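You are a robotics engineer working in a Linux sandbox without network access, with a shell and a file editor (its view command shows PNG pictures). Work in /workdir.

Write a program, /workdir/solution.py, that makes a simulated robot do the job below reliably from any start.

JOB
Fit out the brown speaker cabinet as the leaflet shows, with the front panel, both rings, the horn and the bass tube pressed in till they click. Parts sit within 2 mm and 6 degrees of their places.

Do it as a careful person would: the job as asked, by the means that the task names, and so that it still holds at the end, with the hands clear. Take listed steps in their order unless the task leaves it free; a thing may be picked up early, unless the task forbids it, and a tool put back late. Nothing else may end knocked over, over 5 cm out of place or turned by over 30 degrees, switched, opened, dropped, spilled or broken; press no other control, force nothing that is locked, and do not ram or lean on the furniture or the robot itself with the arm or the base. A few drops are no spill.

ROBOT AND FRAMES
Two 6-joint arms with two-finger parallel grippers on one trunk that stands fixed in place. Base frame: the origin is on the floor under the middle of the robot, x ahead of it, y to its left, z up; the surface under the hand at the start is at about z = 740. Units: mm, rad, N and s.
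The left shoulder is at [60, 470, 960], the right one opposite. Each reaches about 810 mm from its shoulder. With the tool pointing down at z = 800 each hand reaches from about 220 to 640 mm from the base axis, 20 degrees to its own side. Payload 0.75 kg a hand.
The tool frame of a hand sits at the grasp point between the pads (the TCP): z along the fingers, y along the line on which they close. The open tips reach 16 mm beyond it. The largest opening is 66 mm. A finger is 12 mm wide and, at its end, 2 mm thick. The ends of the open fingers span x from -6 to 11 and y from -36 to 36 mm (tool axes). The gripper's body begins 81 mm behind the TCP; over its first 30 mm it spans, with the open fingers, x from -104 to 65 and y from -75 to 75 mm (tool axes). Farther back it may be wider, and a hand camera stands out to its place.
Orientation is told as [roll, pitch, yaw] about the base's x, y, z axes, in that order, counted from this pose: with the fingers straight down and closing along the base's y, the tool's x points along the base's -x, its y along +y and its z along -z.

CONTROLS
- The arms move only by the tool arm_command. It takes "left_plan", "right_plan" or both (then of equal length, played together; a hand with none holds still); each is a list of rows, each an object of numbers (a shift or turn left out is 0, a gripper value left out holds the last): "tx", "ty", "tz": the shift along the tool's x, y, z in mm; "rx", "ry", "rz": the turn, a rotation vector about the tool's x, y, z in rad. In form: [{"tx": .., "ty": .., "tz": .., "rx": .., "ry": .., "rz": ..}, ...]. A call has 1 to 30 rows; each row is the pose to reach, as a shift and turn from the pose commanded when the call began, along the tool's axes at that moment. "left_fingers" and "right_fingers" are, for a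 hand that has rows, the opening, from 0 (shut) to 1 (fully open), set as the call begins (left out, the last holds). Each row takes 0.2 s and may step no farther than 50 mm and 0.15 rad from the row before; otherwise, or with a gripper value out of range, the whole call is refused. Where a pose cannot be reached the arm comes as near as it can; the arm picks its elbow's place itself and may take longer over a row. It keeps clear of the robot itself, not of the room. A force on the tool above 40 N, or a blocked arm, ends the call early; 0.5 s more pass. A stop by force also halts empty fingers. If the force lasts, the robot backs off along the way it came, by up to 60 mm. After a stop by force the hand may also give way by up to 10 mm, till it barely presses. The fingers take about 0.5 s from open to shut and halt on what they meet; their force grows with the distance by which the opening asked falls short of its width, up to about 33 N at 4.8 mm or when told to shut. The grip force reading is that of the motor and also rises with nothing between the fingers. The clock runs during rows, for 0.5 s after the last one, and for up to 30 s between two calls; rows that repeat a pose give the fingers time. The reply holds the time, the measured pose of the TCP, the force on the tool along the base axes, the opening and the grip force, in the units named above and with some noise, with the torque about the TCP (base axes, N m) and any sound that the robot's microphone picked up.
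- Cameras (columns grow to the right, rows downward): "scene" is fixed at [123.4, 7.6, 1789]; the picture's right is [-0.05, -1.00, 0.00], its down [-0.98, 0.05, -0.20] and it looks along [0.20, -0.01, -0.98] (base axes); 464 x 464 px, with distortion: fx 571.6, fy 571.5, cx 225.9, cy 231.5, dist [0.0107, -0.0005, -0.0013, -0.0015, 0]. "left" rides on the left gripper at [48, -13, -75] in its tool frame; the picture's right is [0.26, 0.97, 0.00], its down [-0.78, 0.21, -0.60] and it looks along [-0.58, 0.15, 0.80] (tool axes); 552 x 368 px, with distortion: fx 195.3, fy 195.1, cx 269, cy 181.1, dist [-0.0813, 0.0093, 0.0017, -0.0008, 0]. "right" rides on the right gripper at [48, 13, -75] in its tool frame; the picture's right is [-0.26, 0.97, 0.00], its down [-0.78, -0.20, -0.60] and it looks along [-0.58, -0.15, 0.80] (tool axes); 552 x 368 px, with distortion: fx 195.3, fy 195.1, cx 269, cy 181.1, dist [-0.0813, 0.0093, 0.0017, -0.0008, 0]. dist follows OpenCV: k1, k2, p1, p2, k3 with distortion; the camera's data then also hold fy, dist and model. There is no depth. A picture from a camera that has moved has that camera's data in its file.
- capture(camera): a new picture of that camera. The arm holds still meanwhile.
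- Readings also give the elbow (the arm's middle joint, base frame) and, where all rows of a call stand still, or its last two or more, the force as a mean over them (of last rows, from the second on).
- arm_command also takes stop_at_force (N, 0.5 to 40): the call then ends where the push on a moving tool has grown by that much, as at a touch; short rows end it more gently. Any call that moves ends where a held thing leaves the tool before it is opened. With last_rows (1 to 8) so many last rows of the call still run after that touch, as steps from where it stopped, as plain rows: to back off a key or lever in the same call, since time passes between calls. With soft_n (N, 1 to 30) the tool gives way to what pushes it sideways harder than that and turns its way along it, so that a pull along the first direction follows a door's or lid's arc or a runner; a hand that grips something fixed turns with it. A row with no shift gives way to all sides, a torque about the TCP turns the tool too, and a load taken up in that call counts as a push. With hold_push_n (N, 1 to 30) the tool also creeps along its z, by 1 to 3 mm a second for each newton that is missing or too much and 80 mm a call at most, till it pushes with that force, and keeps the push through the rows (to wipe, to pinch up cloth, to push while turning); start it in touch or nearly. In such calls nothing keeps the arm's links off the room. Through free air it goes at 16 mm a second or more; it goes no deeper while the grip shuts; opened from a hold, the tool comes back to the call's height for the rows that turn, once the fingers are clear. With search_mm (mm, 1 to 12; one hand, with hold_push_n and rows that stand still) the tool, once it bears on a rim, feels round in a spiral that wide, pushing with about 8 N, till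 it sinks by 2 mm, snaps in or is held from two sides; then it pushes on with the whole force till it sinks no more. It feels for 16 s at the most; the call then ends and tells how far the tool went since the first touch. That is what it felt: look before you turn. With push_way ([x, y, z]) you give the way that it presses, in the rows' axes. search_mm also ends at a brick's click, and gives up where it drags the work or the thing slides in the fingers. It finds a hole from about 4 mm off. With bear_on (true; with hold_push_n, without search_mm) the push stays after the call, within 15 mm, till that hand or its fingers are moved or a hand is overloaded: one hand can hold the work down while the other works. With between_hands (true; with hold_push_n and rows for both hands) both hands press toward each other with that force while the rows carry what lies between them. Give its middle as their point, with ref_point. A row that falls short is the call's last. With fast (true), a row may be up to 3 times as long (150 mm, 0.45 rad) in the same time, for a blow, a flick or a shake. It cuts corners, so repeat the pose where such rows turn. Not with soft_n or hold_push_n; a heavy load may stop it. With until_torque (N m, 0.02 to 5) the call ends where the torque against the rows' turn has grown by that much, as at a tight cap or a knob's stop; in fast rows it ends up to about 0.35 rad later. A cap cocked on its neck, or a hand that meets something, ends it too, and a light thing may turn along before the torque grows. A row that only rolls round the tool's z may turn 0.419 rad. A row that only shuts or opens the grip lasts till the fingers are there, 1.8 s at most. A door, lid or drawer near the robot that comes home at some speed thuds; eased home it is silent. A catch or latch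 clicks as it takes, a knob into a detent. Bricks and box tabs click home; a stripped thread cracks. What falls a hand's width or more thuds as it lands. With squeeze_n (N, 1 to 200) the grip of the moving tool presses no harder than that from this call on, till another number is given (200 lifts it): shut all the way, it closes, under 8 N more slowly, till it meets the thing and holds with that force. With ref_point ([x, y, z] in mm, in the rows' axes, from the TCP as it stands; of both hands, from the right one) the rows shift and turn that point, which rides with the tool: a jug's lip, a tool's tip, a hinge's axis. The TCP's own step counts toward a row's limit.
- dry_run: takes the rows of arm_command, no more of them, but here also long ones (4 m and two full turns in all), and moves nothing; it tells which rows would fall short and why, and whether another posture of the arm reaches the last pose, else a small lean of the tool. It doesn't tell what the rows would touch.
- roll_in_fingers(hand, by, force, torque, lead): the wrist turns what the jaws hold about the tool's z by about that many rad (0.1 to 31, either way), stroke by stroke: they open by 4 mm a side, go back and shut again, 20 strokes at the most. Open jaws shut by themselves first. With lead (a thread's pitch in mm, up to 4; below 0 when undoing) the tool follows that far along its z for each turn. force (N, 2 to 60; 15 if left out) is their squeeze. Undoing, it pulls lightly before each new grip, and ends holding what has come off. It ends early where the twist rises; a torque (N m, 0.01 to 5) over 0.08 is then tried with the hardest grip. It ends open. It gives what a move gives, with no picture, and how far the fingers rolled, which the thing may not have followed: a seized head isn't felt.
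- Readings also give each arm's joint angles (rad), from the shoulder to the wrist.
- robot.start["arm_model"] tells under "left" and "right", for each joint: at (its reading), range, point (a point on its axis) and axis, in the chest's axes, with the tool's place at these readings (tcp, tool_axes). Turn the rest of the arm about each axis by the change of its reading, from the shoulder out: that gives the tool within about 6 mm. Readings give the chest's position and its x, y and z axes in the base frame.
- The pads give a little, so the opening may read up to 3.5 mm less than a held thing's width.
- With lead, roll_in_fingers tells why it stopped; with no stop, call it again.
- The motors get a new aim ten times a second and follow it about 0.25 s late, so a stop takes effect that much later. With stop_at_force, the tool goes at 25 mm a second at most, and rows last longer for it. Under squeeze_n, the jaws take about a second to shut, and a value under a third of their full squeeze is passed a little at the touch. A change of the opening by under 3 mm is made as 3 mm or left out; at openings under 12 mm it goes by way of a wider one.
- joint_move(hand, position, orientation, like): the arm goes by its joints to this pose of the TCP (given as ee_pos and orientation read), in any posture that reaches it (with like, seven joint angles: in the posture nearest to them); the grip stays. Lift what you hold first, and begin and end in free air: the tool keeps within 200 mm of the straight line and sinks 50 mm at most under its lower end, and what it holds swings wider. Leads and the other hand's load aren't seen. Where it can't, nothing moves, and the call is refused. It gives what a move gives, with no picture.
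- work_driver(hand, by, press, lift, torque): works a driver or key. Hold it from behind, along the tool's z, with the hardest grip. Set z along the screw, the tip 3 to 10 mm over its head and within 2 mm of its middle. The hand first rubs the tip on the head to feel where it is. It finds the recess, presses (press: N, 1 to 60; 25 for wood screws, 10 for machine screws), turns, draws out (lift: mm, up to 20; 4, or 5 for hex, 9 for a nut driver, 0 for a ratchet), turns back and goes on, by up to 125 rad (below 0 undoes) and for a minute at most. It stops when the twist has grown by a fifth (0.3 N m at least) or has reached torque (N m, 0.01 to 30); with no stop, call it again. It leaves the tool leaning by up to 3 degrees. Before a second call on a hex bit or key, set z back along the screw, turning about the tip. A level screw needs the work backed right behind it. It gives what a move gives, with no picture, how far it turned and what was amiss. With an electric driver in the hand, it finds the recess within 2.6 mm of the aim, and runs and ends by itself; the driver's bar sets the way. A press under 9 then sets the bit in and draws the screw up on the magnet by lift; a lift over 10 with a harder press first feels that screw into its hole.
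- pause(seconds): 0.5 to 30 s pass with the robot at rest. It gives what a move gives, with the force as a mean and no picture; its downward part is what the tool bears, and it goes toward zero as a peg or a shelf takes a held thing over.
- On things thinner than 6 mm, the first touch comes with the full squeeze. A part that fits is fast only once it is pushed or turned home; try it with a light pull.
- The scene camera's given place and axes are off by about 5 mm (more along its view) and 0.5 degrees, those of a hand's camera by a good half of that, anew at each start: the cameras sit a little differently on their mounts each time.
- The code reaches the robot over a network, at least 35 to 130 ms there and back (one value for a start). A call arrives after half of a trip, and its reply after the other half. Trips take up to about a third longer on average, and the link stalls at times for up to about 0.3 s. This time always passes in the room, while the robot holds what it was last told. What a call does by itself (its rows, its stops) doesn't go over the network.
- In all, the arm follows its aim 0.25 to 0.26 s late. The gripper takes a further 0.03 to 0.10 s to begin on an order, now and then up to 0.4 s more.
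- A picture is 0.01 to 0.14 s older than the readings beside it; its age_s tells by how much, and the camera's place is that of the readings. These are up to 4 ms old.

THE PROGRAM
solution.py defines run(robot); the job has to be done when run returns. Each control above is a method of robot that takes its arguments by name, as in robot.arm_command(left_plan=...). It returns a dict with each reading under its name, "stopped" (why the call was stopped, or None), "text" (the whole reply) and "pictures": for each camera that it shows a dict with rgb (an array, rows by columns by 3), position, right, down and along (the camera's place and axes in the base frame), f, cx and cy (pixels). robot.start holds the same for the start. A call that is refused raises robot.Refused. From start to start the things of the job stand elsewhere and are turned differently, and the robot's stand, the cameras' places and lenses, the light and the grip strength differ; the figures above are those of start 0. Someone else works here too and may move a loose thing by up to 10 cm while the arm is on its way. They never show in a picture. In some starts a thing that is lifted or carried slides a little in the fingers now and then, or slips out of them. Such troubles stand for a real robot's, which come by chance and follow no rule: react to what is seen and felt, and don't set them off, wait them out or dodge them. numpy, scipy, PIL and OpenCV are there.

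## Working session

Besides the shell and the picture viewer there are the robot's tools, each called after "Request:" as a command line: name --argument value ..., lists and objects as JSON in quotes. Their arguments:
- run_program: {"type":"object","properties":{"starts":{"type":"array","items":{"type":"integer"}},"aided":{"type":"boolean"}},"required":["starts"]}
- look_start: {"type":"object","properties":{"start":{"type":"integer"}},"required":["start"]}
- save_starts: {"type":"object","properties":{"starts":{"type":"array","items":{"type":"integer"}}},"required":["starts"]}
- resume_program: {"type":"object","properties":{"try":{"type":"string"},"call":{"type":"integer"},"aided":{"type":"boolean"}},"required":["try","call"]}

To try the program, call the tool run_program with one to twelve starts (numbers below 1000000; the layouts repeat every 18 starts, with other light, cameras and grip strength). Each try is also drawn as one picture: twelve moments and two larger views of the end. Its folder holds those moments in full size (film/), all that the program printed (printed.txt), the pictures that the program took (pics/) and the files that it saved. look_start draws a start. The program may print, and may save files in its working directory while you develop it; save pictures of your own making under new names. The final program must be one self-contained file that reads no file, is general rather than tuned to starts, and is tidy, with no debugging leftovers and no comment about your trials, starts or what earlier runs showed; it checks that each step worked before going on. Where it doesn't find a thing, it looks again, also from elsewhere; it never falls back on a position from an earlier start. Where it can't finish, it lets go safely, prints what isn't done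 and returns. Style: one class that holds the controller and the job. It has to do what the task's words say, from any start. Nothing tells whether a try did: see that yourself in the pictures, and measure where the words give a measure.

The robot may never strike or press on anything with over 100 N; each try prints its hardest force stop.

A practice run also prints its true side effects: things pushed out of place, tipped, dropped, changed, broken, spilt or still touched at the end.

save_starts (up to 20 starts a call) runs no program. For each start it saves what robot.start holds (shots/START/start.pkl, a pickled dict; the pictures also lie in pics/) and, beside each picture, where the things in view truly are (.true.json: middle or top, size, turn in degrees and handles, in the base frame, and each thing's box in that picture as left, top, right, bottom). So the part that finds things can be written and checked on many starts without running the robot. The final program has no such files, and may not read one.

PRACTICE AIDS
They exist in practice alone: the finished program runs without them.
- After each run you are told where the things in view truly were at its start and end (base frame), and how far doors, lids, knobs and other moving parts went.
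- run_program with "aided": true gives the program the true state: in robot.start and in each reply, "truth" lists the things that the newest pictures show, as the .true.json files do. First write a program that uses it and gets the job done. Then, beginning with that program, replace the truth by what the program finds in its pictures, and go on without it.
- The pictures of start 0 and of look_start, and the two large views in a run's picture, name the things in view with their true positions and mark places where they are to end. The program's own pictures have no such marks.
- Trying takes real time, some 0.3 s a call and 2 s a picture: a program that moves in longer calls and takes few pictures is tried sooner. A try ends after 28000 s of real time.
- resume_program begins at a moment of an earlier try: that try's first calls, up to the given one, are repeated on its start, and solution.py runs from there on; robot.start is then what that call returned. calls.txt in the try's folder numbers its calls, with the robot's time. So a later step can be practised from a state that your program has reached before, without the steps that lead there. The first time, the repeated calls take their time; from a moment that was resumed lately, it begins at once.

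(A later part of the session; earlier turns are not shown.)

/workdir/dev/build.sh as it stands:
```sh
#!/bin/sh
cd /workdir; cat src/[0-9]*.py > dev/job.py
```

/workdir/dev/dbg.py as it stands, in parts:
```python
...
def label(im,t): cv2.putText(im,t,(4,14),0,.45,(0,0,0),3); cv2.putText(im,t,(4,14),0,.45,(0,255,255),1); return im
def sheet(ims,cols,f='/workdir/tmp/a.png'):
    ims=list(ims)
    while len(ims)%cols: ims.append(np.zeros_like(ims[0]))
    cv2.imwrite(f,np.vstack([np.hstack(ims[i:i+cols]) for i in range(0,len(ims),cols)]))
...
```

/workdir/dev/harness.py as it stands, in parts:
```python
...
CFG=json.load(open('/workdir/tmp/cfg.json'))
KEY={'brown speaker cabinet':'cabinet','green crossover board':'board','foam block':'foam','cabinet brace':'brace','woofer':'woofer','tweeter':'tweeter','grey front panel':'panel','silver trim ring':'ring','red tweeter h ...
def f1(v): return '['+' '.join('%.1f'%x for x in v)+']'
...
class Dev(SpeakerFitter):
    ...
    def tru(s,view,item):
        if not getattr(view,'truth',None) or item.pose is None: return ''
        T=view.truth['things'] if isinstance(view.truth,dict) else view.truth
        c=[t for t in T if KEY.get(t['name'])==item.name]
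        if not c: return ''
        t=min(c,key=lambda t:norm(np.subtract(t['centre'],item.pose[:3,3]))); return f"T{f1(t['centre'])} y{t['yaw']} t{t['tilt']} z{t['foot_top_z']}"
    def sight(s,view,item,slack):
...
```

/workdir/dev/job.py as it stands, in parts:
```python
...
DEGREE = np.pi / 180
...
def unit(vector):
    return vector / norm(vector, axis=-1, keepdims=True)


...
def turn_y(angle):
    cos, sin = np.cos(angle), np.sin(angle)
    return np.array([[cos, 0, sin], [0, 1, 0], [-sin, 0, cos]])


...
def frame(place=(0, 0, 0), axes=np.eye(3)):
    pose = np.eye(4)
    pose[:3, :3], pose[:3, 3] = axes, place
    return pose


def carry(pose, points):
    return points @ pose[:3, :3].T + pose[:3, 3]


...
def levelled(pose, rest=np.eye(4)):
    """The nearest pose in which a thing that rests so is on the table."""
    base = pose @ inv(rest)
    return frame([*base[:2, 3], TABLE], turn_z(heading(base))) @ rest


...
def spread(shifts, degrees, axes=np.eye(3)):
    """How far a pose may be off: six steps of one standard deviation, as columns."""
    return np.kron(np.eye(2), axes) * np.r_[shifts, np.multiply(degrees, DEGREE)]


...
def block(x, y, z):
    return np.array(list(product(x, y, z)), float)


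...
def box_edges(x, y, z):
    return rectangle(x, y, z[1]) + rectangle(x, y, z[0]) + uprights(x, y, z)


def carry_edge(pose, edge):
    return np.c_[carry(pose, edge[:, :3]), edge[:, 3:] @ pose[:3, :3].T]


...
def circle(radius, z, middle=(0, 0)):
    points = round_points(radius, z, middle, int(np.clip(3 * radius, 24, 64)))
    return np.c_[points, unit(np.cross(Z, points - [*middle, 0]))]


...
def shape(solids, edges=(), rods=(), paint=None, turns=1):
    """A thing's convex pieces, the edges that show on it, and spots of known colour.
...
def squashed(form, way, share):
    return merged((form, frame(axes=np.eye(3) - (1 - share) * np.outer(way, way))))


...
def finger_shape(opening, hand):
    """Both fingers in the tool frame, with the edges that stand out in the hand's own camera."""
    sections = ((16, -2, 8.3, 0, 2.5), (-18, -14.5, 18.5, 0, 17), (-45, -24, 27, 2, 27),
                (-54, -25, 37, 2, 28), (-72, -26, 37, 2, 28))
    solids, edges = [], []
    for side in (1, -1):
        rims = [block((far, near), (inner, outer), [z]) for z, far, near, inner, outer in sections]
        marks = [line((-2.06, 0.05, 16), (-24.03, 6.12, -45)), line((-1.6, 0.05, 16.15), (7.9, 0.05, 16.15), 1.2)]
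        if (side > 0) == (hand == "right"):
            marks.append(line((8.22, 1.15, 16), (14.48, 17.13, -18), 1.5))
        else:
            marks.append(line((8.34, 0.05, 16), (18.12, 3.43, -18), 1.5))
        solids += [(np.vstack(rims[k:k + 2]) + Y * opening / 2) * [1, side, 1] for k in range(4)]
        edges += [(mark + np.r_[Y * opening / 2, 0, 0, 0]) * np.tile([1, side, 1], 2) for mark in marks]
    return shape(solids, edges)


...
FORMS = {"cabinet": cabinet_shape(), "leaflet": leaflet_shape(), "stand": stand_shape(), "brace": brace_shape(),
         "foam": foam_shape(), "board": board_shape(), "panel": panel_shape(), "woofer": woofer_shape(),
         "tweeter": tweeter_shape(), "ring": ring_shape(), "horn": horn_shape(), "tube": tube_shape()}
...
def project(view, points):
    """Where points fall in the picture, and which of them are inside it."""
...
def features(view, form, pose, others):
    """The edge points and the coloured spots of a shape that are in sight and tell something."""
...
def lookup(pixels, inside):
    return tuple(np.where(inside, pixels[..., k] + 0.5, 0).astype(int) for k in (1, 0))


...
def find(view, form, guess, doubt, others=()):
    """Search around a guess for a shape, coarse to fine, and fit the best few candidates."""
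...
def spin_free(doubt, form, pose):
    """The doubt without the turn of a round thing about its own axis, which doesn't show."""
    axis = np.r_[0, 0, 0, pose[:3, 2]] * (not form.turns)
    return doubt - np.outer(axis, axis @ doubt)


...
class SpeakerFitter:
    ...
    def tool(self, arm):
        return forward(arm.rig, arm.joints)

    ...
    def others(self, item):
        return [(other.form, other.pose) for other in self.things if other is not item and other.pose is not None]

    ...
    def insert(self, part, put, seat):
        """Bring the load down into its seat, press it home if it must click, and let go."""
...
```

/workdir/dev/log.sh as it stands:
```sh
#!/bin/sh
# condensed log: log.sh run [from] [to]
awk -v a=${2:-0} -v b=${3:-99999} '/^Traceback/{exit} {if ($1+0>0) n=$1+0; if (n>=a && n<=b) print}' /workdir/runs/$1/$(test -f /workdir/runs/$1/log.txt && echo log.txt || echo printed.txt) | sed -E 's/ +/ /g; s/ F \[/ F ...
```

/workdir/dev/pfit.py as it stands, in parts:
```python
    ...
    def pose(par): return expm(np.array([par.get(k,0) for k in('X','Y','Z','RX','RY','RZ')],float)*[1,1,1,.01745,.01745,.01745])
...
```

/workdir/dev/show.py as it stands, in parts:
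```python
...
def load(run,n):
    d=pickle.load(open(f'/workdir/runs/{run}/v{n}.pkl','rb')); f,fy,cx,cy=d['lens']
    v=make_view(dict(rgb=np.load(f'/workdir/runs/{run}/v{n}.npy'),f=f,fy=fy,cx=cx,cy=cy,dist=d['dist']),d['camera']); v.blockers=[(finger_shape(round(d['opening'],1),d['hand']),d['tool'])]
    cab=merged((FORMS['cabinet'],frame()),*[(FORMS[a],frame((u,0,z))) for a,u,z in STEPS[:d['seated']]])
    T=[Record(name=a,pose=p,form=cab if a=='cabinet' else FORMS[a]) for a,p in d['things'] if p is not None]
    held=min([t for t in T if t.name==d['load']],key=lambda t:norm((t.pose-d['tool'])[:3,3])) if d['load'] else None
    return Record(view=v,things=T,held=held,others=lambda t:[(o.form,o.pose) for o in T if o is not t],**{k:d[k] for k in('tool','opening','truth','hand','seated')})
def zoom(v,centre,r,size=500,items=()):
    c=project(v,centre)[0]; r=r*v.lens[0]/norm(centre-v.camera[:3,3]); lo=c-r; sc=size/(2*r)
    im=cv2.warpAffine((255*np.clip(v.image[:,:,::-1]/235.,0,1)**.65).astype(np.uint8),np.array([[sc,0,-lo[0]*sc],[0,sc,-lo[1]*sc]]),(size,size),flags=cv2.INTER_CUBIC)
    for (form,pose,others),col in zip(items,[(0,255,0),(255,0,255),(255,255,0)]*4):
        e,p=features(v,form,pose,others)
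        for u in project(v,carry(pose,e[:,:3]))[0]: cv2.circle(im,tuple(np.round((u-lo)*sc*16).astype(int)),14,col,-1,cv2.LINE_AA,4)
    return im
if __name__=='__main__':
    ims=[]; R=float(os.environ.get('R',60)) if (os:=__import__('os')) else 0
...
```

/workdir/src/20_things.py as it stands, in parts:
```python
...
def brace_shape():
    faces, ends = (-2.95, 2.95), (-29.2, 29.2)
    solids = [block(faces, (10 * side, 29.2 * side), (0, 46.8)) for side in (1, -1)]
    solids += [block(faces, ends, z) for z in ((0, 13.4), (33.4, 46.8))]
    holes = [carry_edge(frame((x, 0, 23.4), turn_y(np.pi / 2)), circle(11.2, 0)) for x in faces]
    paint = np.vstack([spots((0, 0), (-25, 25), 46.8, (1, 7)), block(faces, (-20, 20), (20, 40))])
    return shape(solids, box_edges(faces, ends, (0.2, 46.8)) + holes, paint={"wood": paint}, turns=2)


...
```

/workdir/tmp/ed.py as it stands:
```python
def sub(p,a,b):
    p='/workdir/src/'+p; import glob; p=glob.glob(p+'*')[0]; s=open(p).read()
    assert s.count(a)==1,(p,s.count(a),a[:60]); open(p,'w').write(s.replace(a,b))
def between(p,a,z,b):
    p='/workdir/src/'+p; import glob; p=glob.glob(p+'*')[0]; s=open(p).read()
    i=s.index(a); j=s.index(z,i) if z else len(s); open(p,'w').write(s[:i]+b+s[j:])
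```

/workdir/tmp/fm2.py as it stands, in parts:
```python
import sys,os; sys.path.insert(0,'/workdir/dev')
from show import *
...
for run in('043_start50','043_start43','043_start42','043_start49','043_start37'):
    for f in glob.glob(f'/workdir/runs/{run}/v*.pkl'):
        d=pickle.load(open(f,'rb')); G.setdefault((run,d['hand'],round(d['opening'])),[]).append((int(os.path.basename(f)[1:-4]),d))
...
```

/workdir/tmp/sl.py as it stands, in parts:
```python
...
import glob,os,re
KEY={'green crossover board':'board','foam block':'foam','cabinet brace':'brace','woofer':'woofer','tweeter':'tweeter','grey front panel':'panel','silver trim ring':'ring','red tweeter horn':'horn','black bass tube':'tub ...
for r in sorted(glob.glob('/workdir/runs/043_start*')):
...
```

```bash
cd /workdir; cp dev/job.py tmp/job_old.py; python3 - <<'E'
import sys; sys.path.insert(0,'tmp')
from ed import *
between('15_','    sections = ((16','    solids, edges = [], []','''    sections = ((16, -2, 8.3, 0, 1.2), (-18, -14, 17.9, 3.7, 10.3), (-57, -28, 19.8, 8, 35))
    rims = [block((far, near), (inner, outer), [z]) for z, far, near, inner, outer in sections]
    pieces = np.vstack(rims[:2]), np.vstack(rims[1:]), block((-20, 25.8), (9.1, 26.2), (-46.6, -72))
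''')
sub('15_','''        rims = [block((far, near), (inner, outer), [z]) for z, far, near, inner, outer in sections]
        marks''','''        marks''')
sub('15_','''[(np.vstack(rims[k:k + 2]) + Y * opening / 2) * [1, side, 1] for k in range(4)]''','''[(piece + Y * opening / 2) * [1, side, 1] for piece in pieces]''')
E
sh dev/build.sh; cat > tmp/ih.py <<'E'
import sys,os; sys.path.insert(0,'/workdir/dev')
from show import *
NAME={'board':'green crossover board','foam':'foam block','brace':'cabinet brace','woofer':'woofer','tweeter':'tweeter','panel':'grey front panel','ring':'silver trim ring','horn':'red tweeter horn','tube':'black bass tube'}
def views(name,runs):
    for run in runs:
        for f in sorted(glob.glob(f'/workdir/runs/{run}/v*.pkl'),key=lambda f:int(os.path.basename(f)[1:-4])):
            if pickle.load(open(f,'rb'))['load']==name:
                n=int(os.path.basename(f)[1:-4]); yield run,n,load(run,n)
def f1(v): return '['+' '.join('%4.1f'%x for x in v)+']'
def truth_of(d,name,pose): return min([t for t in d.truth if t['name']==NAME[name]],key=lambda t:norm(np.subtract(t['centre'],pose[:3,3])))
if __name__=='__main__':
  name=sys.argv[1]
  for run,n,d in views(name,sys.argv[2:]):
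    cab=d.things[0]; h=d.held; form=h.form
    if norm((h.pose-cab.pose)[:2,3])>110 or not d.truth: continue
    c=find(d.view,cab.form,levelled(cab.pose),spread([2,2,1.5],[.4,.4,1]),d.others(cab))
    if not c or c.quality<.5: continue
    cab.pose=c.pose; tc=[t for t in d.truth if 'cabinet' in t['name'] and 'brown' in t['name']][0]; t=truth_of(d,name,h.pose)
    f=find(d.view,form,h.pose,spin_free(spread([3,.5,3],[2,8,2],d.tool[:3,:3]),form,h.pose),d.others(h))
    if not f: continue
    mid=(form.low+form.high)/2; rel=carry(f.pose,mid)-carry(c.pose,31*Z); err=rel-np.subtract(t['centre'],tc['centre']); err=err@c.pose[:3,:3]
    up=f.pose[:3,2]@c.pose[:3,:3]; sd=np.sqrt(np.diag(f.covariance))
    print(run[-2:],n,d.hand[0],'q%.2f n%3d'%(f.quality,f.count),'err',f1(err),'tilt',f1(up[:2]/DEGREE),'true',t['tilt'],'%.0f'%np.ptp(t['foot_top_z']),'tool',f1(np.degrees(np.arcsin(d.tool[2,:1]))),'sd',f1([norm(sd[:3]),norm(sd[3:])/DEGREE]),'cab',f1(c.pose[:2,2]/DEGREE))
E
cd dev; python3 ../tmp/ih.py brace 043_start50 043_start43 043_start42 043_start49 043_start37 | awk 'NR%2==1'
```

```text
50 76 l q0.66 n133 err [ 0.9 -1.6 -1.7] tilt [ 0.9 -0.9] true 1 48 tool [-17.8] sd [ 0.4  0.4] cab [-0.2 -0.1]
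50 86 l q0.63 n130 err [ 1.0 -0.8 -2.0] tilt [ 0.2 -1.1] true 1 48 tool [-17.5] sd [ 0.4  0.4] cab [-0.1 -0.1]
50 97 l q0.61 n132 err [ 0.3 -1.3 -1.6] tilt [ 0.6 -1.8] true 1 48 tool [-17.1] sd [ 0.4  0.4] cab [-0.2 -0.1]
50 126 l q0.68 n128 err [ 0.8 -0.3 -1.9] tilt [ 0.0 -0.4] true 0 47 tool [-18.3] sd [ 0.4  0.4] cab [-0.2 -0.0]
50 178 r q0.93 n 56 err [ 0.1 -0.6 -1.6] tilt [-1.4 -0.2] true 2 48 tool [31.3] sd [ 0.9  1.2] cab [ 0.3 -0.1]
50 192 r q0.94 n 54 err [ 0.5 -0.9 -0.7] tilt [-0.6 -0.1] true 1 48 tool [30.9] sd [ 0.9  1.2] cab [ 0.2 -0.1]
50 204 r q0.92 n 56 err [-0.0 -1.4  1.4] tilt [ 0.3 -0.3] true 2 48 tool [31.0] sd [ 0.9  1.2] cab [ 0.2 -0.0]
50 217 r q0.93 n 58 err [-0.5 -1.0 -1.2] tilt [-0.8 -1.4] true 2 49 tool [31.7] sd [ 0.9  1.2] cab [ 0.2 -0.0]
50 248 r q0.93 n 54 err [-0.0  0.3 -1.2] tilt [-0.2 -1.6] true 3 51 tool [31.3] sd [ 0.9  1.2] cab [ 0.3  0.0]
50 264 r q0.93 n 55 err [ 0.0  0.1 -1.0] tilt [-1.0 -2.9] true 4 52 tool [32.3] sd [ 0.9  1.1] cab [ 0.4 -0.0]
50 278 r q0.84 n 63 err [-0.3  0.1 -1.0] tilt [ 0.9 -1.4] true 2 48 tool [20.8] sd [ 0.6  0.7] cab [ 0.3 -0.0]
50 291 r q0.77 n 53 err [ 0.2  1.9  0.1] tilt [-1.2 -2.7] true 3 50 tool [15.7] sd [ 0.7  0.7] cab [ 0.2  0.1]
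50 311 r q0.90 n 68 err [-0.7 -0.1 -1.6] tilt [ 0.3  2.7] true 3 50 tool [15.1] sd [ 0.6  0.5] cab [ 0.1  0.1]
50 321 r q0.83 n 51 err [-0.3  0.9 -0.6] tilt [ 1.3 -2.3] true 2 48 tool [17.2] sd [ 0.7  0.6] cab [ 0.1  0.1]
50 349 r q0.83 n 55 err [-0.7  0.2 -1.3] tilt [ 0.5  1.9] true 3 49 tool [14.3] sd [ 0.7  0.6] cab [ 0.0  0.1]
43 84 l q0.70 n128 err [ 1.0 -1.5 -3.6] tilt [ 0.6 -1.3] true 3 50 tool [-9.9] sd [ 0.9  0.5] cab [-0.1  0.1]
43 158 r q0.75 n115 err [-0.2  1.0 -0.6] tilt [ 0.6 -0.7] true 2 49 tool [-19.8] sd [ 0.6  0.4] cab [ 0.1  0.1]
43 179 r q0.76 n122 err [ 0.4  1.7 -1.1] tilt [ 0.6  0.5] true 1 48 tool [-19.0] sd [ 0.4  0.4] cab [ 0.0  0.2]
42 112 r q0.70 n104 err [ 0.6  0.6 -1.8] tilt [ 0.7  0.3] true 1 48 tool [-5.9] sd [ 0.5  0.4] cab [-0.2  0.3]
42 194 r q0.69 n115 err [ 0.2  2.6 -3.2] tilt [ 0.2 -0.7] true 1 48 tool [-6.9] sd [ 1.2  0.4] cab [-0.3  0.4]
49 84 l q0.71 n120 err [ 0.7 -1.5 -2.3] tilt [ 0.3  2.2] true 1 47 tool [-19.1] sd [ 0.5  0.3] cab [-0.1  0.1]
49 129 l q0.73 n152 err [ 0.2 -0.6 -1.8] tilt [ 0.9  2.8] true 3 50 tool [-38.5] sd [ 0.4  0.4] cab [ 0.1  0.1]
49 146 l q0.69 n152 err [-0.2 -0.8 -1.8] tilt [ 0.2 -0.1] true 0 47 tool [-35.5] sd [ 0.4  0.4] cab [ 0.0  0.1]
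37 108 r q0.72 n115 err [-0.1  1.2 -1.3] tilt [-0.1 -0.6] true 1 48 tool [-1.0] sd [ 0.5  0.3] cab [ 0.0 -0.2]
37 184 r q0.72 n115 err [ 0.7 -0.4 -1.8] tilt [-0.7 -0.3] true 1 48 tool [-1.3] sd [ 0.6  0.4] cab [ 0.2 -0.1]
37 197 r q0.73 n107 err [ 0.1  0.2 -2.0] tilt [-0.7 -0.8] true 1 48 tool [-1.2] sd [ 0.5  0.3] cab [ 0.3 -0.1]
```

```bash
cd /workdir/dev; cat > ../tmp/ih2.py <<'E'
from ih import *
ims=[]; R=float(os.environ.get('R',32))
for a in sys.argv[1:]:
    run,n=a.split(':'); d=load(run,int(n)); h=d.held; form=h.form
    if h.name=='foam': form=squashed(form,(inv(d.tool)@h.pose)[1,:3],d.opening/(38 if d.opening<34 else 48))
    f=find(d.view,form,h.pose,spin_free(spread([3,.5,3],[2,8,2],d.tool[:3,:3]),form,h.pose),d.others(h))
    c=carry(f.pose,(form.low+form.high)/2+8*Z); ims.append(label(zoom(d.view,c,R,460,[(form,f.pose,d.others(h))]),a+' q%.2f'%f.quality))
sheet(ims,3)
E
R=42 python3 ../tmp/ih2.py 043_start50:74 043_start50:176 043_start49:77 043_start49:123 043_start37:106 043_start42:73
```

```text
(no output)
```

View /workdir/tmp/a.png

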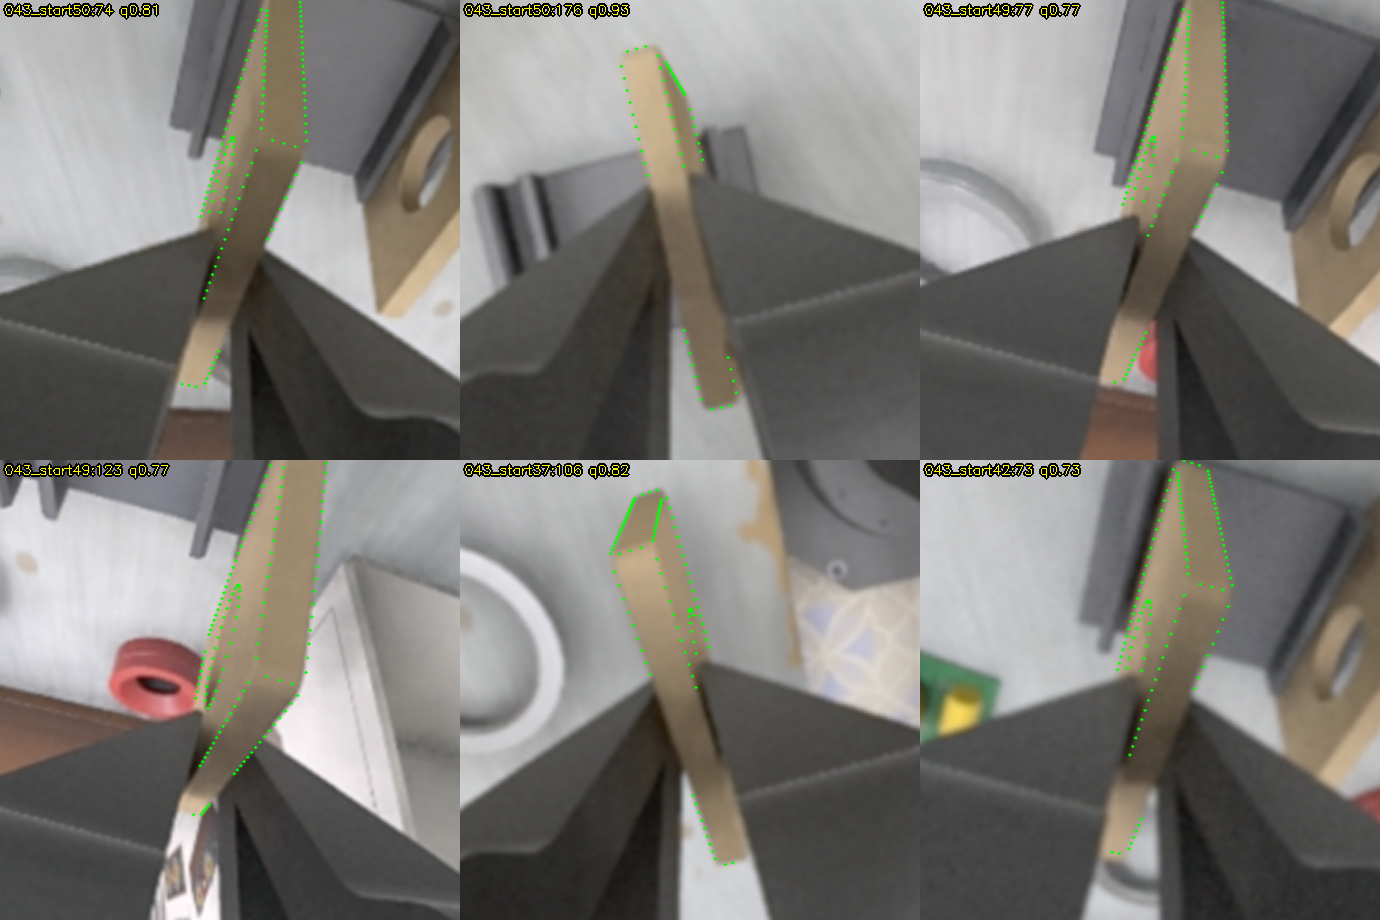

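```bash
cd /workdir/dev; cat > ../tmp/ih3.py <<'E'
from ih import *
from multiprocessing import Pool
def gather(name,runs,step=1,near=110):
    D=[]
    for run,n,d in list(views(name,runs))[::step]:
        cab=d.things[0]; h=d.held
        if norm((h.pose-cab.pose)[:2,3])>near or not d.truth: continue
        c=find(d.view,cab.form,levelled(cab.pose),spread([2,2,1.5],[.4,.4,1]),d.others(cab))
        if not c or c.quality<.55 or c.count<150: continue
        cab.pose=c.pose; tc=[t for t in d.truth if 'brown speaker' in t['name']][0]; d.t=truth_of(d,name,h.pose)
        d.rel=np.subtract(d.t['centre'],tc['centre']); d.id=run[1:3]+':'+run[-2:]+':%d'%n; D.append(d)
    return D
def evaluate(D,form,mid):
    E=[]
    for d in D:
        h=d.held; cab=d.things[0]; fo=form(d) if callable(form) else form
        f=find(d.view,fo,h.pose,spin_free(spread([3,.5,3],[2,8,2],d.tool[:3,:3]),fo,h.pose),d.others(h))
        if not f: continue
        err=carry(f.pose,mid)-carry(cab.pose,31*Z)-d.rel; ray=unit(carry(f.pose,mid)-d.view.camera[:3,3])
        E.append([f.quality,err@ray,norm(err-ray*(err@ray)),norm(err[:2]),np.degrees(np.arccos(f.pose[2,2]))-d.t['tilt']])
    E=np.array(E); return 'n%d q%.2f/%.2f depth %.1f+-%.1f across %.1f xy %.2f tilt %.1f+-%.1f'%(len(E),np.median(E[:,0]),np.percentile(E[:,0],10),np.median(E[:,1]),1.48*np.median(abs(E[:,1]-np.median(E[:,1]))),np.median(E[:,2]),np.median(E[:,3]),np.median(E[:,4]),E[:,4].std())
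def brace(t,l,z0,z1,hole):
    f=FORMS['brace']; holes=[carry_edge(frame((x,0,23.4),turn_y(np.pi/2)),circle(11.2,0)[::hole]) for x in(-t,t)] if hole else []
    return shape(f.solids,box_edges((-t,t),(-l,l),(z0,z1))+holes,paint=f.paint,turns=2)
if __name__=='__main__':
    D=gather('brace',['043_start%d'%k for k in(37,42,43,44,46,49,50)]+['036_start%d'%k for k in(38,39,40,45,47,48)],2)
    def go(p): return p,evaluate(D,brace(*p),23.5*Z)
    with Pool(2) as P:
        for r in P.imap(go,eval(sys.argv[1])): print(*r,flush=True)
E
export OMP_NUM_THREADS=1; time python3 ../tmp/ih3.py "[(2.95,29.2,.2,46.8,1),(2.95,29.2,.2,46.8,0),(2.8,29.2,.2,46.8,0),(2.65,29.2,.2,46.8,0),(2.8,28.9,.5,46.5,0),(2.8,28.9,.5,46.5,1),(2.65,28.9,.5,46.5,0),(2.8,28.6,.8,46.2,0)]"
```

```text
(2.95, 29.2, 0.2, 46.8, 1) n57 q0.73/0.66 depth 1.5+-0.7 across 0.7 xy 0.82 tilt -0.2+-6.2
(2.95, 29.2, 0.2, 46.8, 0) n57 q0.76/0.69 depth 1.5+-0.8 across 0.8 xy 1.05 tilt -0.3+-6.4
(2.8, 29.2, 0.2, 46.8, 0) n57 q0.77/0.69 depth 0.2+-1.6 across 0.9 xy 1.03 tilt -0.0+-6.9
(2.65, 29.2, 0.2, 46.8, 0) n57 q0.75/0.64 depth -2.1+-1.8 across 1.1 xy 2.09 tilt 0.3+-6.6
(2.8, 28.9, 0.5, 46.5, 0) n57 q0.77/0.69 depth -0.7+-1.4 across 0.8 xy 1.27 tilt -0.0+-6.9
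(2.8, 28.9, 0.5, 46.5, 1) n57 q0.74/0.66 depth -0.6+-1.1 across 0.6 xy 1.11 tilt -0.2+-6.1
(2.65, 28.9, 0.5, 46.5, 0) n57 q0.76/0.65 depth -2.6+-2.4 across 1.1 xy 2.21 tilt 0.1+-7.0
(2.8, 28.6, 0.8, 46.2, 0) n57 q0.79/0.71 depth -1.4+-1.3 across 0.8 xy 1.47 tilt -0.1+-6.7
real	0m41.698s
user	0m55.573s
sys	0m1.635s
```

```bash
cd /workdir/dev; export OMP_NUM_THREADS=1; sed -i 's/E\[:,4\].std())/np.percentile(abs(E[:,4]),80))/' ../tmp/ih3.py; python3 ../tmp/ih3.py "[(2.95,29.2,.2,46.8,1),(2.95,28.9,.5,46.5,1),(2.88,28.9,.5,46.5,1),(2.95,28.6,.8,46.2,1),(2.9,28.7,.5,46.7,1),(2.9,29,.8,46.3,1),(3,28.7,.7,46.3,1),(2.9,28.7,.2,46.3,1)]"; cat ../tmp/eh2.py | head -30
```

```text
(2.95, 29.2, 0.2, 46.8, 1) n57 q0.73/0.66 depth 1.5+-0.7 across 0.7 xy 0.82 tilt -0.2+-1.0
(2.95, 28.9, 0.5, 46.5, 1) n57 q0.73/0.66 depth 0.7+-0.8 across 0.6 xy 0.65 tilt -0.3+-1.2
(2.88, 28.9, 0.5, 46.5, 1) n57 q0.73/0.66 depth 0.1+-0.8 across 0.7 xy 0.66 tilt -0.2+-1.1
(2.95, 28.6, 0.8, 46.2, 1) n57 q0.74/0.66 depth 0.6+-1.0 across 1.0 xy 0.68 tilt -0.2+-1.5
(2.9, 28.7, 0.5, 46.7, 1) n57 q0.73/0.66 depth -0.0+-1.0 across 0.7 xy 0.81 tilt -0.2+-1.1
(2.9, 29, 0.8, 46.3, 1) n57 q0.73/0.66 depth 0.3+-0.8 across 0.7 xy 0.59 tilt -0.2+-1.2
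(3, 28.7, 0.7, 46.3, 1) n57 q0.74/0.66 depth 1.5+-1.1 across 0.9 xy 0.80 tilt -0.1+-1.4
(2.9, 28.7, 0.2, 46.3, 1) n57 q0.75/0.67 depth -0.1+-1.2 across 0.7 xy 0.76 tilt -0.3+-1.4
import sys; sys.path.insert(0,'/workdir/dev')
from show import *
import re
name=sys.argv[1]; rows={}; Q=[]
for run in sys.argv[2:]:
  for f in glob.glob(f'/workdir/runs/{run}/v*.pkl'):
    n=int(re.findall(r'v(\d+)\.pkl',f)[0]); raw=pickle.load(open(f,'rb'))
    near=[p for a,p in raw['things'] if a==name and p is not None and norm((p-raw['tool'])[:3,3])<100]
    if not near: continue
    d=load(run,n); t=min([t for t in d.things if t.name==name],key=lambda t:norm((t.pose-d.tool)[:3,3])); v=d.view
    r=find(v,t.form,t.pose,spin_free(spread([2,2,1],[1,1,2]),t.form,t.pose),d.others(t))
    if not r or r.quality<.4: continue
    Q.append((r.quality,r.on_edge,r.colour))
    e,num=outline(t.form,carry(inv(r.pose),v.camera[:3,3])); seen=in_sight(v,t.form,r.pose,e[:,:3],d.others(t)); e,num=e[seen],num[seen]
    P=carry(r.pose,e[:,:3]); px,_,nm=project_edges(v,P,e[:,3:]@r.pose[:3,:3].T); off,found=edge_offsets(v,px,nm,2.5)
    rad=unit(e[:,:3]*[1,1,0]+1e-9)@r.pose[:3,:3].T; pr=((project(v,P+.05*rad)[0]-px)*nm).sum(1)/.05; pz=((project(v,P+.05*r.pose[:3,2])[0]-px)*nm).sum(1)/.05
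    for k in np.unique(num): m=num==k; rows.setdefault(k,[]).append(np.c_[off[m],found[m],pr[m],pz[m]])
print(name,len(Q),np.mean(Q,0),np.min(Q,0))
for k,R in sorted(rows.items()):
    R=np.vstack(R); g=R[:,1]>0; x=least_squares(lambda x:R[g,2:]@x-R[g,0],[0,0],loss='cauchy',f_scale=.4).x
    E=FORMS[name].edges; print(k,E[k][0,:3] if k<len(E) else 'rod',len(R),'hit %.2f'%np.mean(g&(abs(R[:,0])<.7)),'dr,dz',x,'then %.2f'%np.mean(g&(abs(R[:,0]-R[:,2:]@x)<.7)))
```

```bash
cd /workdir; python3 - <<'E'
import sys; sys.path.insert(0,'tmp')
from ed import *
sub('20_','''    faces, ends = (-2.95, 2.95), (-29.2, 29.2)
    solids = [block(faces, (10 * side, 29.2 * side), (0, 46.8)) for side in (1, -1)]
    solids += [block(faces, ends, z) for z in ((0, 13.4), (33.4, 46.8))]''','''    faces, ends = (-2.9, 2.9), (-29, 29)
    solids = [block(faces, (10 * side, 29 * side), (0, 46.5)) for side in (1, -1)]
    solids += [block(faces, ends, z) for z in ((0, 13.4), (33.4, 46.5))]''')
sub('20_','(-25, 25), 46.8, (1, 7))','(-25, 25), 46.5, (1, 7))')
sub('20_','box_edges(faces, ends, (0.2, 46.8))','box_edges(faces, ends, (0.7, 46.4))')
E
sh dev/build.sh; cd dev; cat > ../tmp/ih4.py <<'E'
from ih3 import *
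def go(name):
    D=gather(name,['043_start43']+['036_start%d'%k for k in(38,39,40,45,47,48)],2,130); f=FORMS[name]
    top={'board':22,'panel':16,'tweeter':23,'woofer':31,'horn':14,'ring':10,'tube':44,'brace':47}[name]
    return name,evaluate(D,f,top/2*Z)
with Pool(2) as P:
    for r in P.imap(go,'brace board panel tweeter woofer horn ring tube'.split()): print(*r,flush=True)
E
export OMP_NUM_THREADS=1; python3 ../tmp/ih4.py; R=42 python3 ../tmp/ih2.py 043_start42:246 043_start42:248 043_start42:277 043_start49:192 043_start50:397 043_start37:268
```

```text
brace n30 q0.74/0.65 depth 0.5+-1.8 across 0.7 xy 0.76 tilt 0.1+-1.2
board n5 q0.74/0.65 depth -0.1+-0.2 across 0.2 xy 0.22 tilt 0.1+-1.1
panel n3 q0.60/0.60 depth -0.7+-0.3 across 0.7 xy 1.01 tilt 0.4+-0.5
tweeter n8 q0.68/0.62 depth -0.3+-1.0 across 0.6 xy 0.71 tilt -0.1+-1.8
woofer n7 q0.84/0.81 depth -0.3+-0.4 across 0.8 xy 0.72 tilt 0.4+-0.6
horn n3 q0.71/0.71 depth 0.6+-0.2 across 0.5 xy 0.51 tilt 0.1+-1.1
ring n12 q0.60/0.55 depth -0.0+-0.3 across 0.6 xy 0.70 tilt -0.0+-0.6
tube n8 q0.77/0.38 depth -0.4+-0.5 across 1.1 xy 1.15 tilt -1.8+-4.5
```

View /workdir/tmp/a.png

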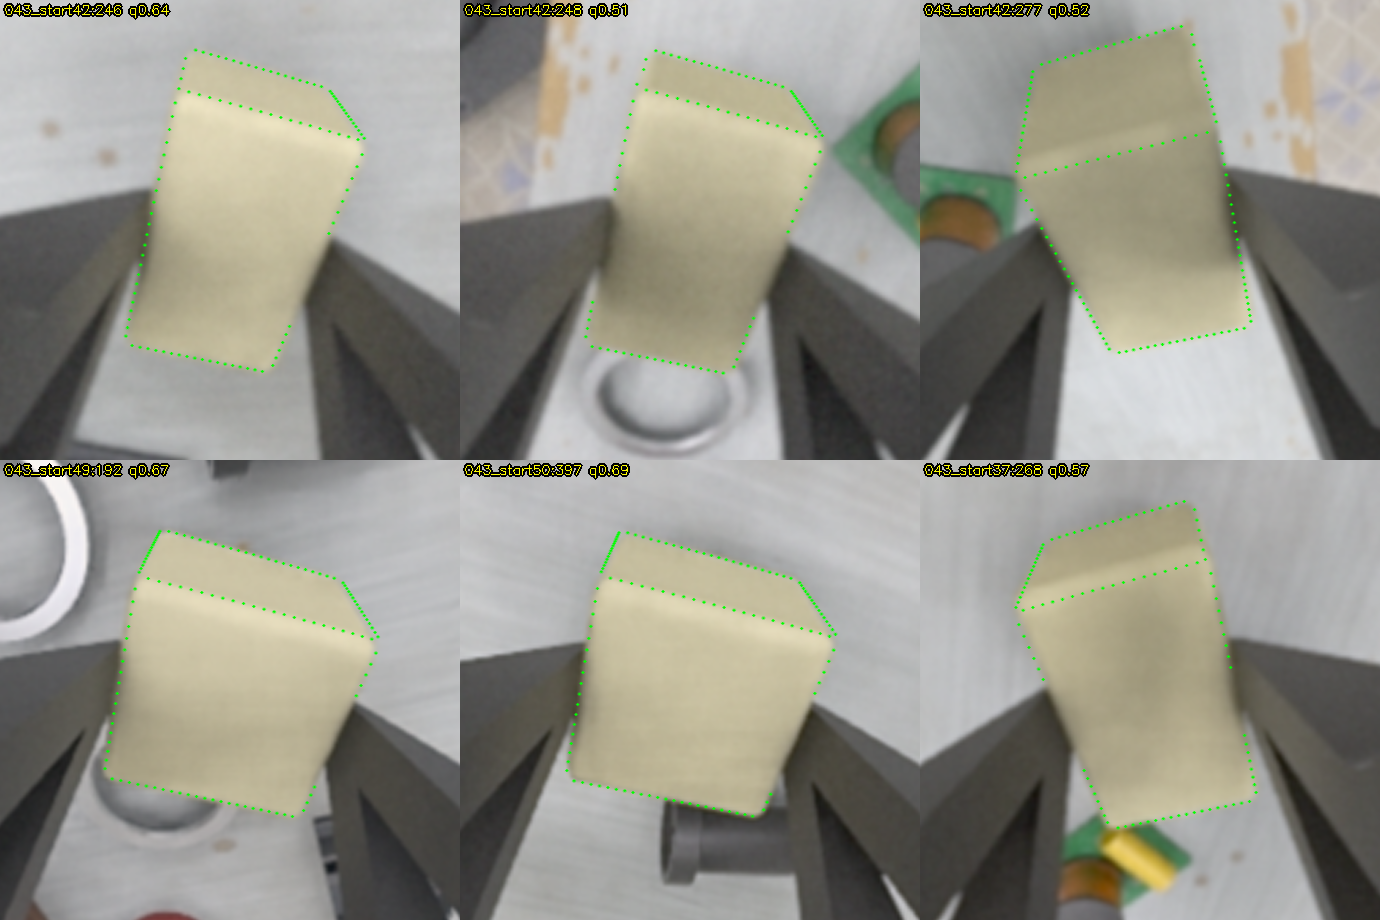

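```bash
cd /workdir/dev; cat > ../tmp/ih5.py <<'E'
from ih import *
RUNS=['043_start%d'%k for k in(37,42,43,44,46,49,50)]+['036_start%d'%k for k in(38,39,40,45,47,48)]
for name in sys.argv[1:]:
  Q=[];T={}
  for run,n,d in list(views(name,RUNS))[::2 if name in('brace','foam') else 1]:
    h=d.held; form=h.form
    if d.truth and abs(truth_of(d,name,h.pose)['tilt']-np.degrees(np.arccos(h.pose[2,2].clip(-1,1))))>8: continue
    if name=='foam': form=squashed(form,(inv(d.tool)@h.pose)[1,:3],d.opening/(38 if d.opening<34 else 48))
    f=find(d.view,form,h.pose,spin_free(spread([1,.5,1],[1,2,1],d.tool[:3,:3]),form,h.pose),d.others(h))
    if not f: continue
    Q.append((f.quality,f.on_edge,f.colour))
    for c,s in features(d.view,form,f.pose,d.others(h))[1].items(): T.setdefault(c,[]).append(d.view.tones[lookup(*project(d.view,carry(f.pose,s)))].astype(float))
  print(name,len(Q),'q,edge,colour p10',np.percentile(Q,10,axis=0),'p50',np.median(Q,0))
  for c,t in T.items(): t=np.vstack(t); print('   ',c,np.percentile(t,[10,50,90],axis=0).T.round(2).tolist(),COLOURS[c])
E
python3 ../tmp/ih5.py foam brace board panel tweeter woofer horn ring tube
```

```text
foam 19 q,edge,colour p10 [0.51 0.74 0.52] p50 [0.63 0.8  0.74]
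    cream [[-0.3, -0.02, 0.32], [0.03, 0.05, 0.07], [-0.28, -0.25, -0.22]] ((0.27, 0.06, -0.23), (0.22, 0.05, 0.07))
brace 77 q,edge,colour p10 [0.66 0.72 0.81] p50 [0.76 0.82 0.9 ]
    wood [[-1.17, -0.57, -0.18], [0.14, 0.16, 0.18], [-0.3, -0.26, -0.23]] ((-0.3, 0.18, -0.25), (0.5, 0.06, 0.08))
board 16 q,edge,colour p10 [0.69 0.75 0.75] p50 [0.73 0.82 0.85]
    green [[-0.95, -0.68, -0.35], [-0.82, -0.65, -0.44], [-0.5, -0.43, -0.28]] ((-0.35, -0.42, -0.3), (0.3, 0.16, 0.15))
    yellow [[-0.29, -0.16, -0.02], [0.18, 0.2, 0.22], [-1.19, -0.99, -0.78]] ((-0.03, 0.2, -0.8), (0.4, 0.08, 0.25))
    black [[-1.3, -1.27, -1.12], [-0.02, -0.0, 0.03], [-0.05, -0.02, 0.02]] ((-1.0, 0.01, -0.01), (0.36, 0.07, 0.09))
panel 17 q,edge,colour p10 [0.64 0.87 0.57] p50 [0.74 0.92 0.72]
    grey [[-1.08, -0.85, -0.68], [-0.02, -0.0, 0.01], [0.01, 0.03, 0.06]] ((-0.53, 0, 0.05), (0.2, 0.05, 0.06))
tweeter 22 q,edge,colour p10 [0.64 0.68 0.88] p50 [0.68 0.73 0.91]
    black [[-1.3, -1.3, -0.6], [-0.01, 0.01, 0.03], [-0.04, -0.0, 0.03]] ((-1.0, 0.01, -0.01), (0.36, 0.07, 0.09))
    gold [[-0.61, -0.12, 0.38], [0.03, 0.05, 0.07], [-0.21, -0.19, -0.04]] ((0.1, 0.05, -0.12), (0.3, 0.06, 0.08))
woofer 22 q,edge,colour p10 [0.83 0.85 0.94] p50 [0.89 0.9  0.96]
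    yellow [[-0.51, -0.37, -0.23], [0.21, 0.22, 0.24], [-0.9, -0.81, -0.64]] ((-0.03, 0.2, -0.8), (0.4, 0.08, 0.25))
    black [[-1.3, -1.3, -1.07], [-0.02, 0.01, 0.03], [-0.05, 0.0, 0.03]] ((-1.0, 0.01, -0.01), (0.36, 0.07, 0.09))
horn 10 q,edge,colour p10 [0.69 0.75 0.77] p50 [0.7  0.82 0.82]
    red [[-1.28, -1.06, -0.84], [0.61, 0.73, 0.93], [-0.06, -0.04, -0.01]] ((-0.7, 0.75, -0.02), (0.3, 0.22, 0.1))
ring 28 q,edge,colour p10 [0.54 0.62 0.77] p50 [0.59 0.68 0.8 ]
    silver [[-0.72, -0.28, -0.09], [-0.01, 0.0, 0.02], [-0.02, -0.01, 0.03]] ((0.15, 0.01, 0.02), (0.4, 0.05, 0.06))
tube 13 q,edge,colour p10 [0.74 0.78 0.92] p50 [0.8  0.84 0.97]
    black [[-1.3, -1.3, -0.91], [-0.02, 0.0, 0.03], [-0.03, -0.0, 0.03]] ((-1.0, 0.01, -0.01), (0.36, 0.07, 0.09))
```

```bash
cd /workdir/runs; for r in 02[2-9]* 03* 04*; do f=$r/log.txt; test -f $f || f=$r/printed.txt; n=$(grep -c " shut " $f); s=$(grep -ciE "slipped|thud|left the|leaves" $f); test $n -gt 2 -o $s -gt 0 && echo -n "$r:$n/$s  "; done; echo; sh ../dev/log.sh 036_start38 418 470 | head -20;  sh ../dev/log.sh 036_start40 690 800 | grep -E "load|again" | head -8
```

```text
022_start36:5/0  031_start36:6/0  032_start36:5/0  036_start38:8/2  036_start39:4/0  036_start40:14/0  036_start45:14/0  036_start47:3/0  036_start48:5/0  043_start37:5/0  043_start42:6/0  043_start43:14/0  043_start49:3/0  043_start50:3/0  
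419 seated q0.81 n143 q0.84 [0.5 0.5 0.7][-0.1 0.3 0] T[365 -44 804] y137 t0 z[788, 819]
419 STATE 7 woofer
419 plan woofer 4.5 right w52 tilt 0 drop 2 seat (0s)
422 sight woofer q0.99 n145 [0.7 -0.6 1.1][0 -0.1 0] T[281 -343 756] y-43 t0 z[740, 771]
432 lower left 0.4 calls 3 miss [-0.7 -0.2 -0.4][0.1 0.2 -0.1] F[-0.1 0.6 1.2]
433 shut w50.7 33.5
435 load q0.06 q0.12 [4.4 0.5 5.4][3.2 -24 0] w51.4 T[277 -329 762] y-39 t38 z[729, 795]
Trying again: the woofer isn't seen in the fingers.
[436] stopped in row 1 (right hand): the held thing left the tool; the commanded pose is now the measured one stopped in row 1 (right hand): the held thing left the tool;
Trying again: the woofer has slipped out of the fingers.
436 STATE again
443 seek woofer 3 False
443 seek woofer 0 False
453 seek woofer 4 False
466 seek woofer 4 False
710 load q0.70 q0.73 [1.4 -0.3 -1.1][0.3 0.2 -0.3] w30.8 T[396 82 779] y-109 t84 z[761, 796]
714 load q0.21 q0.39 [-4.9 -0.1 -0.9][-0.4 -17.6 0.3] w30.8 T[332 -139 860] y41 t24 z[833, 887]
Trying again: the tube isn't seen in the fingers.
716 load q0.19 q0.40 [-5.8 -0.2 0][-0.1 -18.7 0.1] w30.8 T[331 -145 868] y40 t25 z[841, 895]
Trying again: the tube isn't seen in the fingers.
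718 load q0.20 q0.37 [-5.8 -0.2 0.2][-0.2 -18.3 0.2] w30.8 T[330 -142 862] y40 t24 z[835, 889]
Trying again: the tube isn't seen in the fingers.
720 load q0.18 q0.38 [-6.7 -0.2 1.3][-0.1 -19.3 0.1] w30.8 T[329 -144 864] y40 t24 z[838, 891]grep: 033_start1/printed.txt: No such file or directory
grep: 033_start1/printed.txt: No such file or directory
bash: test: too many arguments
```

```bash
cd /workdir/dev; cat > ../tmp/sl2.py <<'E'
from ih import *
for r in sorted(glob.glob('/workdir/runs/03[0-6]_start*')+glob.glob('/workdir/runs/043*')):
    last=None; out=[]; cnt=0
    for f in sorted(glob.glob(r+'/v*.pkl'),key=lambda f:int(os.path.basename(f)[1:-4])):
        d=pickle.load(open(f,'rb')); n=int(os.path.basename(f)[1:-4])
        if not d['load'] or not d.get('truth'): last=None; continue
        p=min([p for a,p in d['things'] if a==d['load']],key=lambda p:norm((p-d['tool'])[:3,3]))
        c=[t for t in d['truth'] if t['name']==NAME[d['load']]]
        if not c: continue
        t=min(c,key=lambda t:norm(np.subtract(t['centre'],p[:3,3]))); fo=FORMS[d['load']]; mid=(fo.low+fo.high)/2
        if last is None: last=(carry(inv(d['tool'])@p,mid),(inv(d['tool'])@p)[:3,2],None,None)
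        dz=t['centre'][2]-carry(d['tool'],last[0])[2]; dt=t['tilt']-np.degrees(np.arccos((d['tool'][:3,:3]@last[1])[2].clip(-1,1)))
        if last[2] is not None:
            cnt+=1
            if abs(dz-last[2])>2.4 or abs(dt-last[3])>4: out.append('%d %s dz%.1f dt%.0f'%(n,d['load'],dz-last[2],dt-last[3]))
        elif abs(dz)>3.5 or abs(dt)>4: out.append('%d %s FIRST dz%.1f dt%.0f'%(n,d['load'],dz,dt))
        last=last[:2]+(dz,dt)
    if cnt: print(os.path.basename(r),cnt,'; '.join(out[:9]))
E
python3 ../tmp/sl2.py
```

```text
030_start36 3 
031_start36 18 
032_start36 17 
035_start36 3 
036_start38 20 310 panel dz-2.7 dt1; 435 woofer FIRST dz-21.9 dt37
036_start39 21 250 foam dz-1.2 dt-9; 259 foam dz-3.1 dt-11; 272 foam dz-3.7 dt-5; 285 foam dz1.9 dt15; 304 foam dz-0.4 dt-8; 312 foam dz-0.4 dt-5; 324 foam dz-0.0 dt4; 340 foam dz0.5 dt49; 350 foam dz-4.7 dt-20
036_start40 40 82 brace dz-5.2 dt-0; 145 brace dz-2.5 dt-1; 178 brace dz-2.6 dt-2; 714 tube dz-1.5 dt23
036_start45 40 
036_start47 22 208 brace dz-5.6 dt1; 276 brace dz-6.2 dt-1; 323 brace dz5.6 dt28; 329 brace dz-0.6 dt-14; 356 brace dz3.8 dt12; 369 brace dz0.3 dt4
036_start48 13 
043_start37 8 
043_start41 2 
043_start42 7 188 brace dz-2.9 dt-1; 248 foam dz-3.6 dt-0
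043_start43 45 322 board dz2.5 dt0
043_start44 5 
043_start46 10 
043_start49 9 
043_start50 31 276 brace dz1.1 dt9; 278 brace dz-0.9 dt-18; 282 brace dz-5.8 dt1; 291 brace dz0.0 dt-5
```

```bash
cd /workdir/dev; cat > ../tmp/v1.py <<'E'
from ih import *
ims=[]
def best(run,name,lo,hi,k,key):
    C=[]
    for f in glob.glob(f'/workdir/runs/{run}/v*.pkl'):
        n=int(os.path.basename(f)[1:-4]); d=pickle.load(open(f,'rb'))
        if lo<=n<=hi and d.get('truth'):
            for t in d['truth']:
                if t['name']==NAME[name]:
                    r=np.array(t['centre'])-d['camera'][:3,3]
                    if unit(r)@d['camera'][:3,2]>.75 and unit(r)@d['camera'][:3,1]<.05: C.append((key(t,r),n,np.array(t['centre'])))
    for _,n,c in sorted(C,key=lambda x:x[0])[:k]: ims.append(label(zoom(load(run,n).view,c,48,330),f'{name} {n}'))
best('036_start38','woofer',436,900,4,lambda t,r:norm(r)+1000*(t['tilt']<30))
low=lambda t,r:norm(r)-500*unit(r)[2]
for nm in('woofer','tweeter','horn','board'): best('043_start43',nm,0,900,1,low)
sheet(ims,4)
E
python3 ../tmp/v1.py
```

```text
(no output)
```

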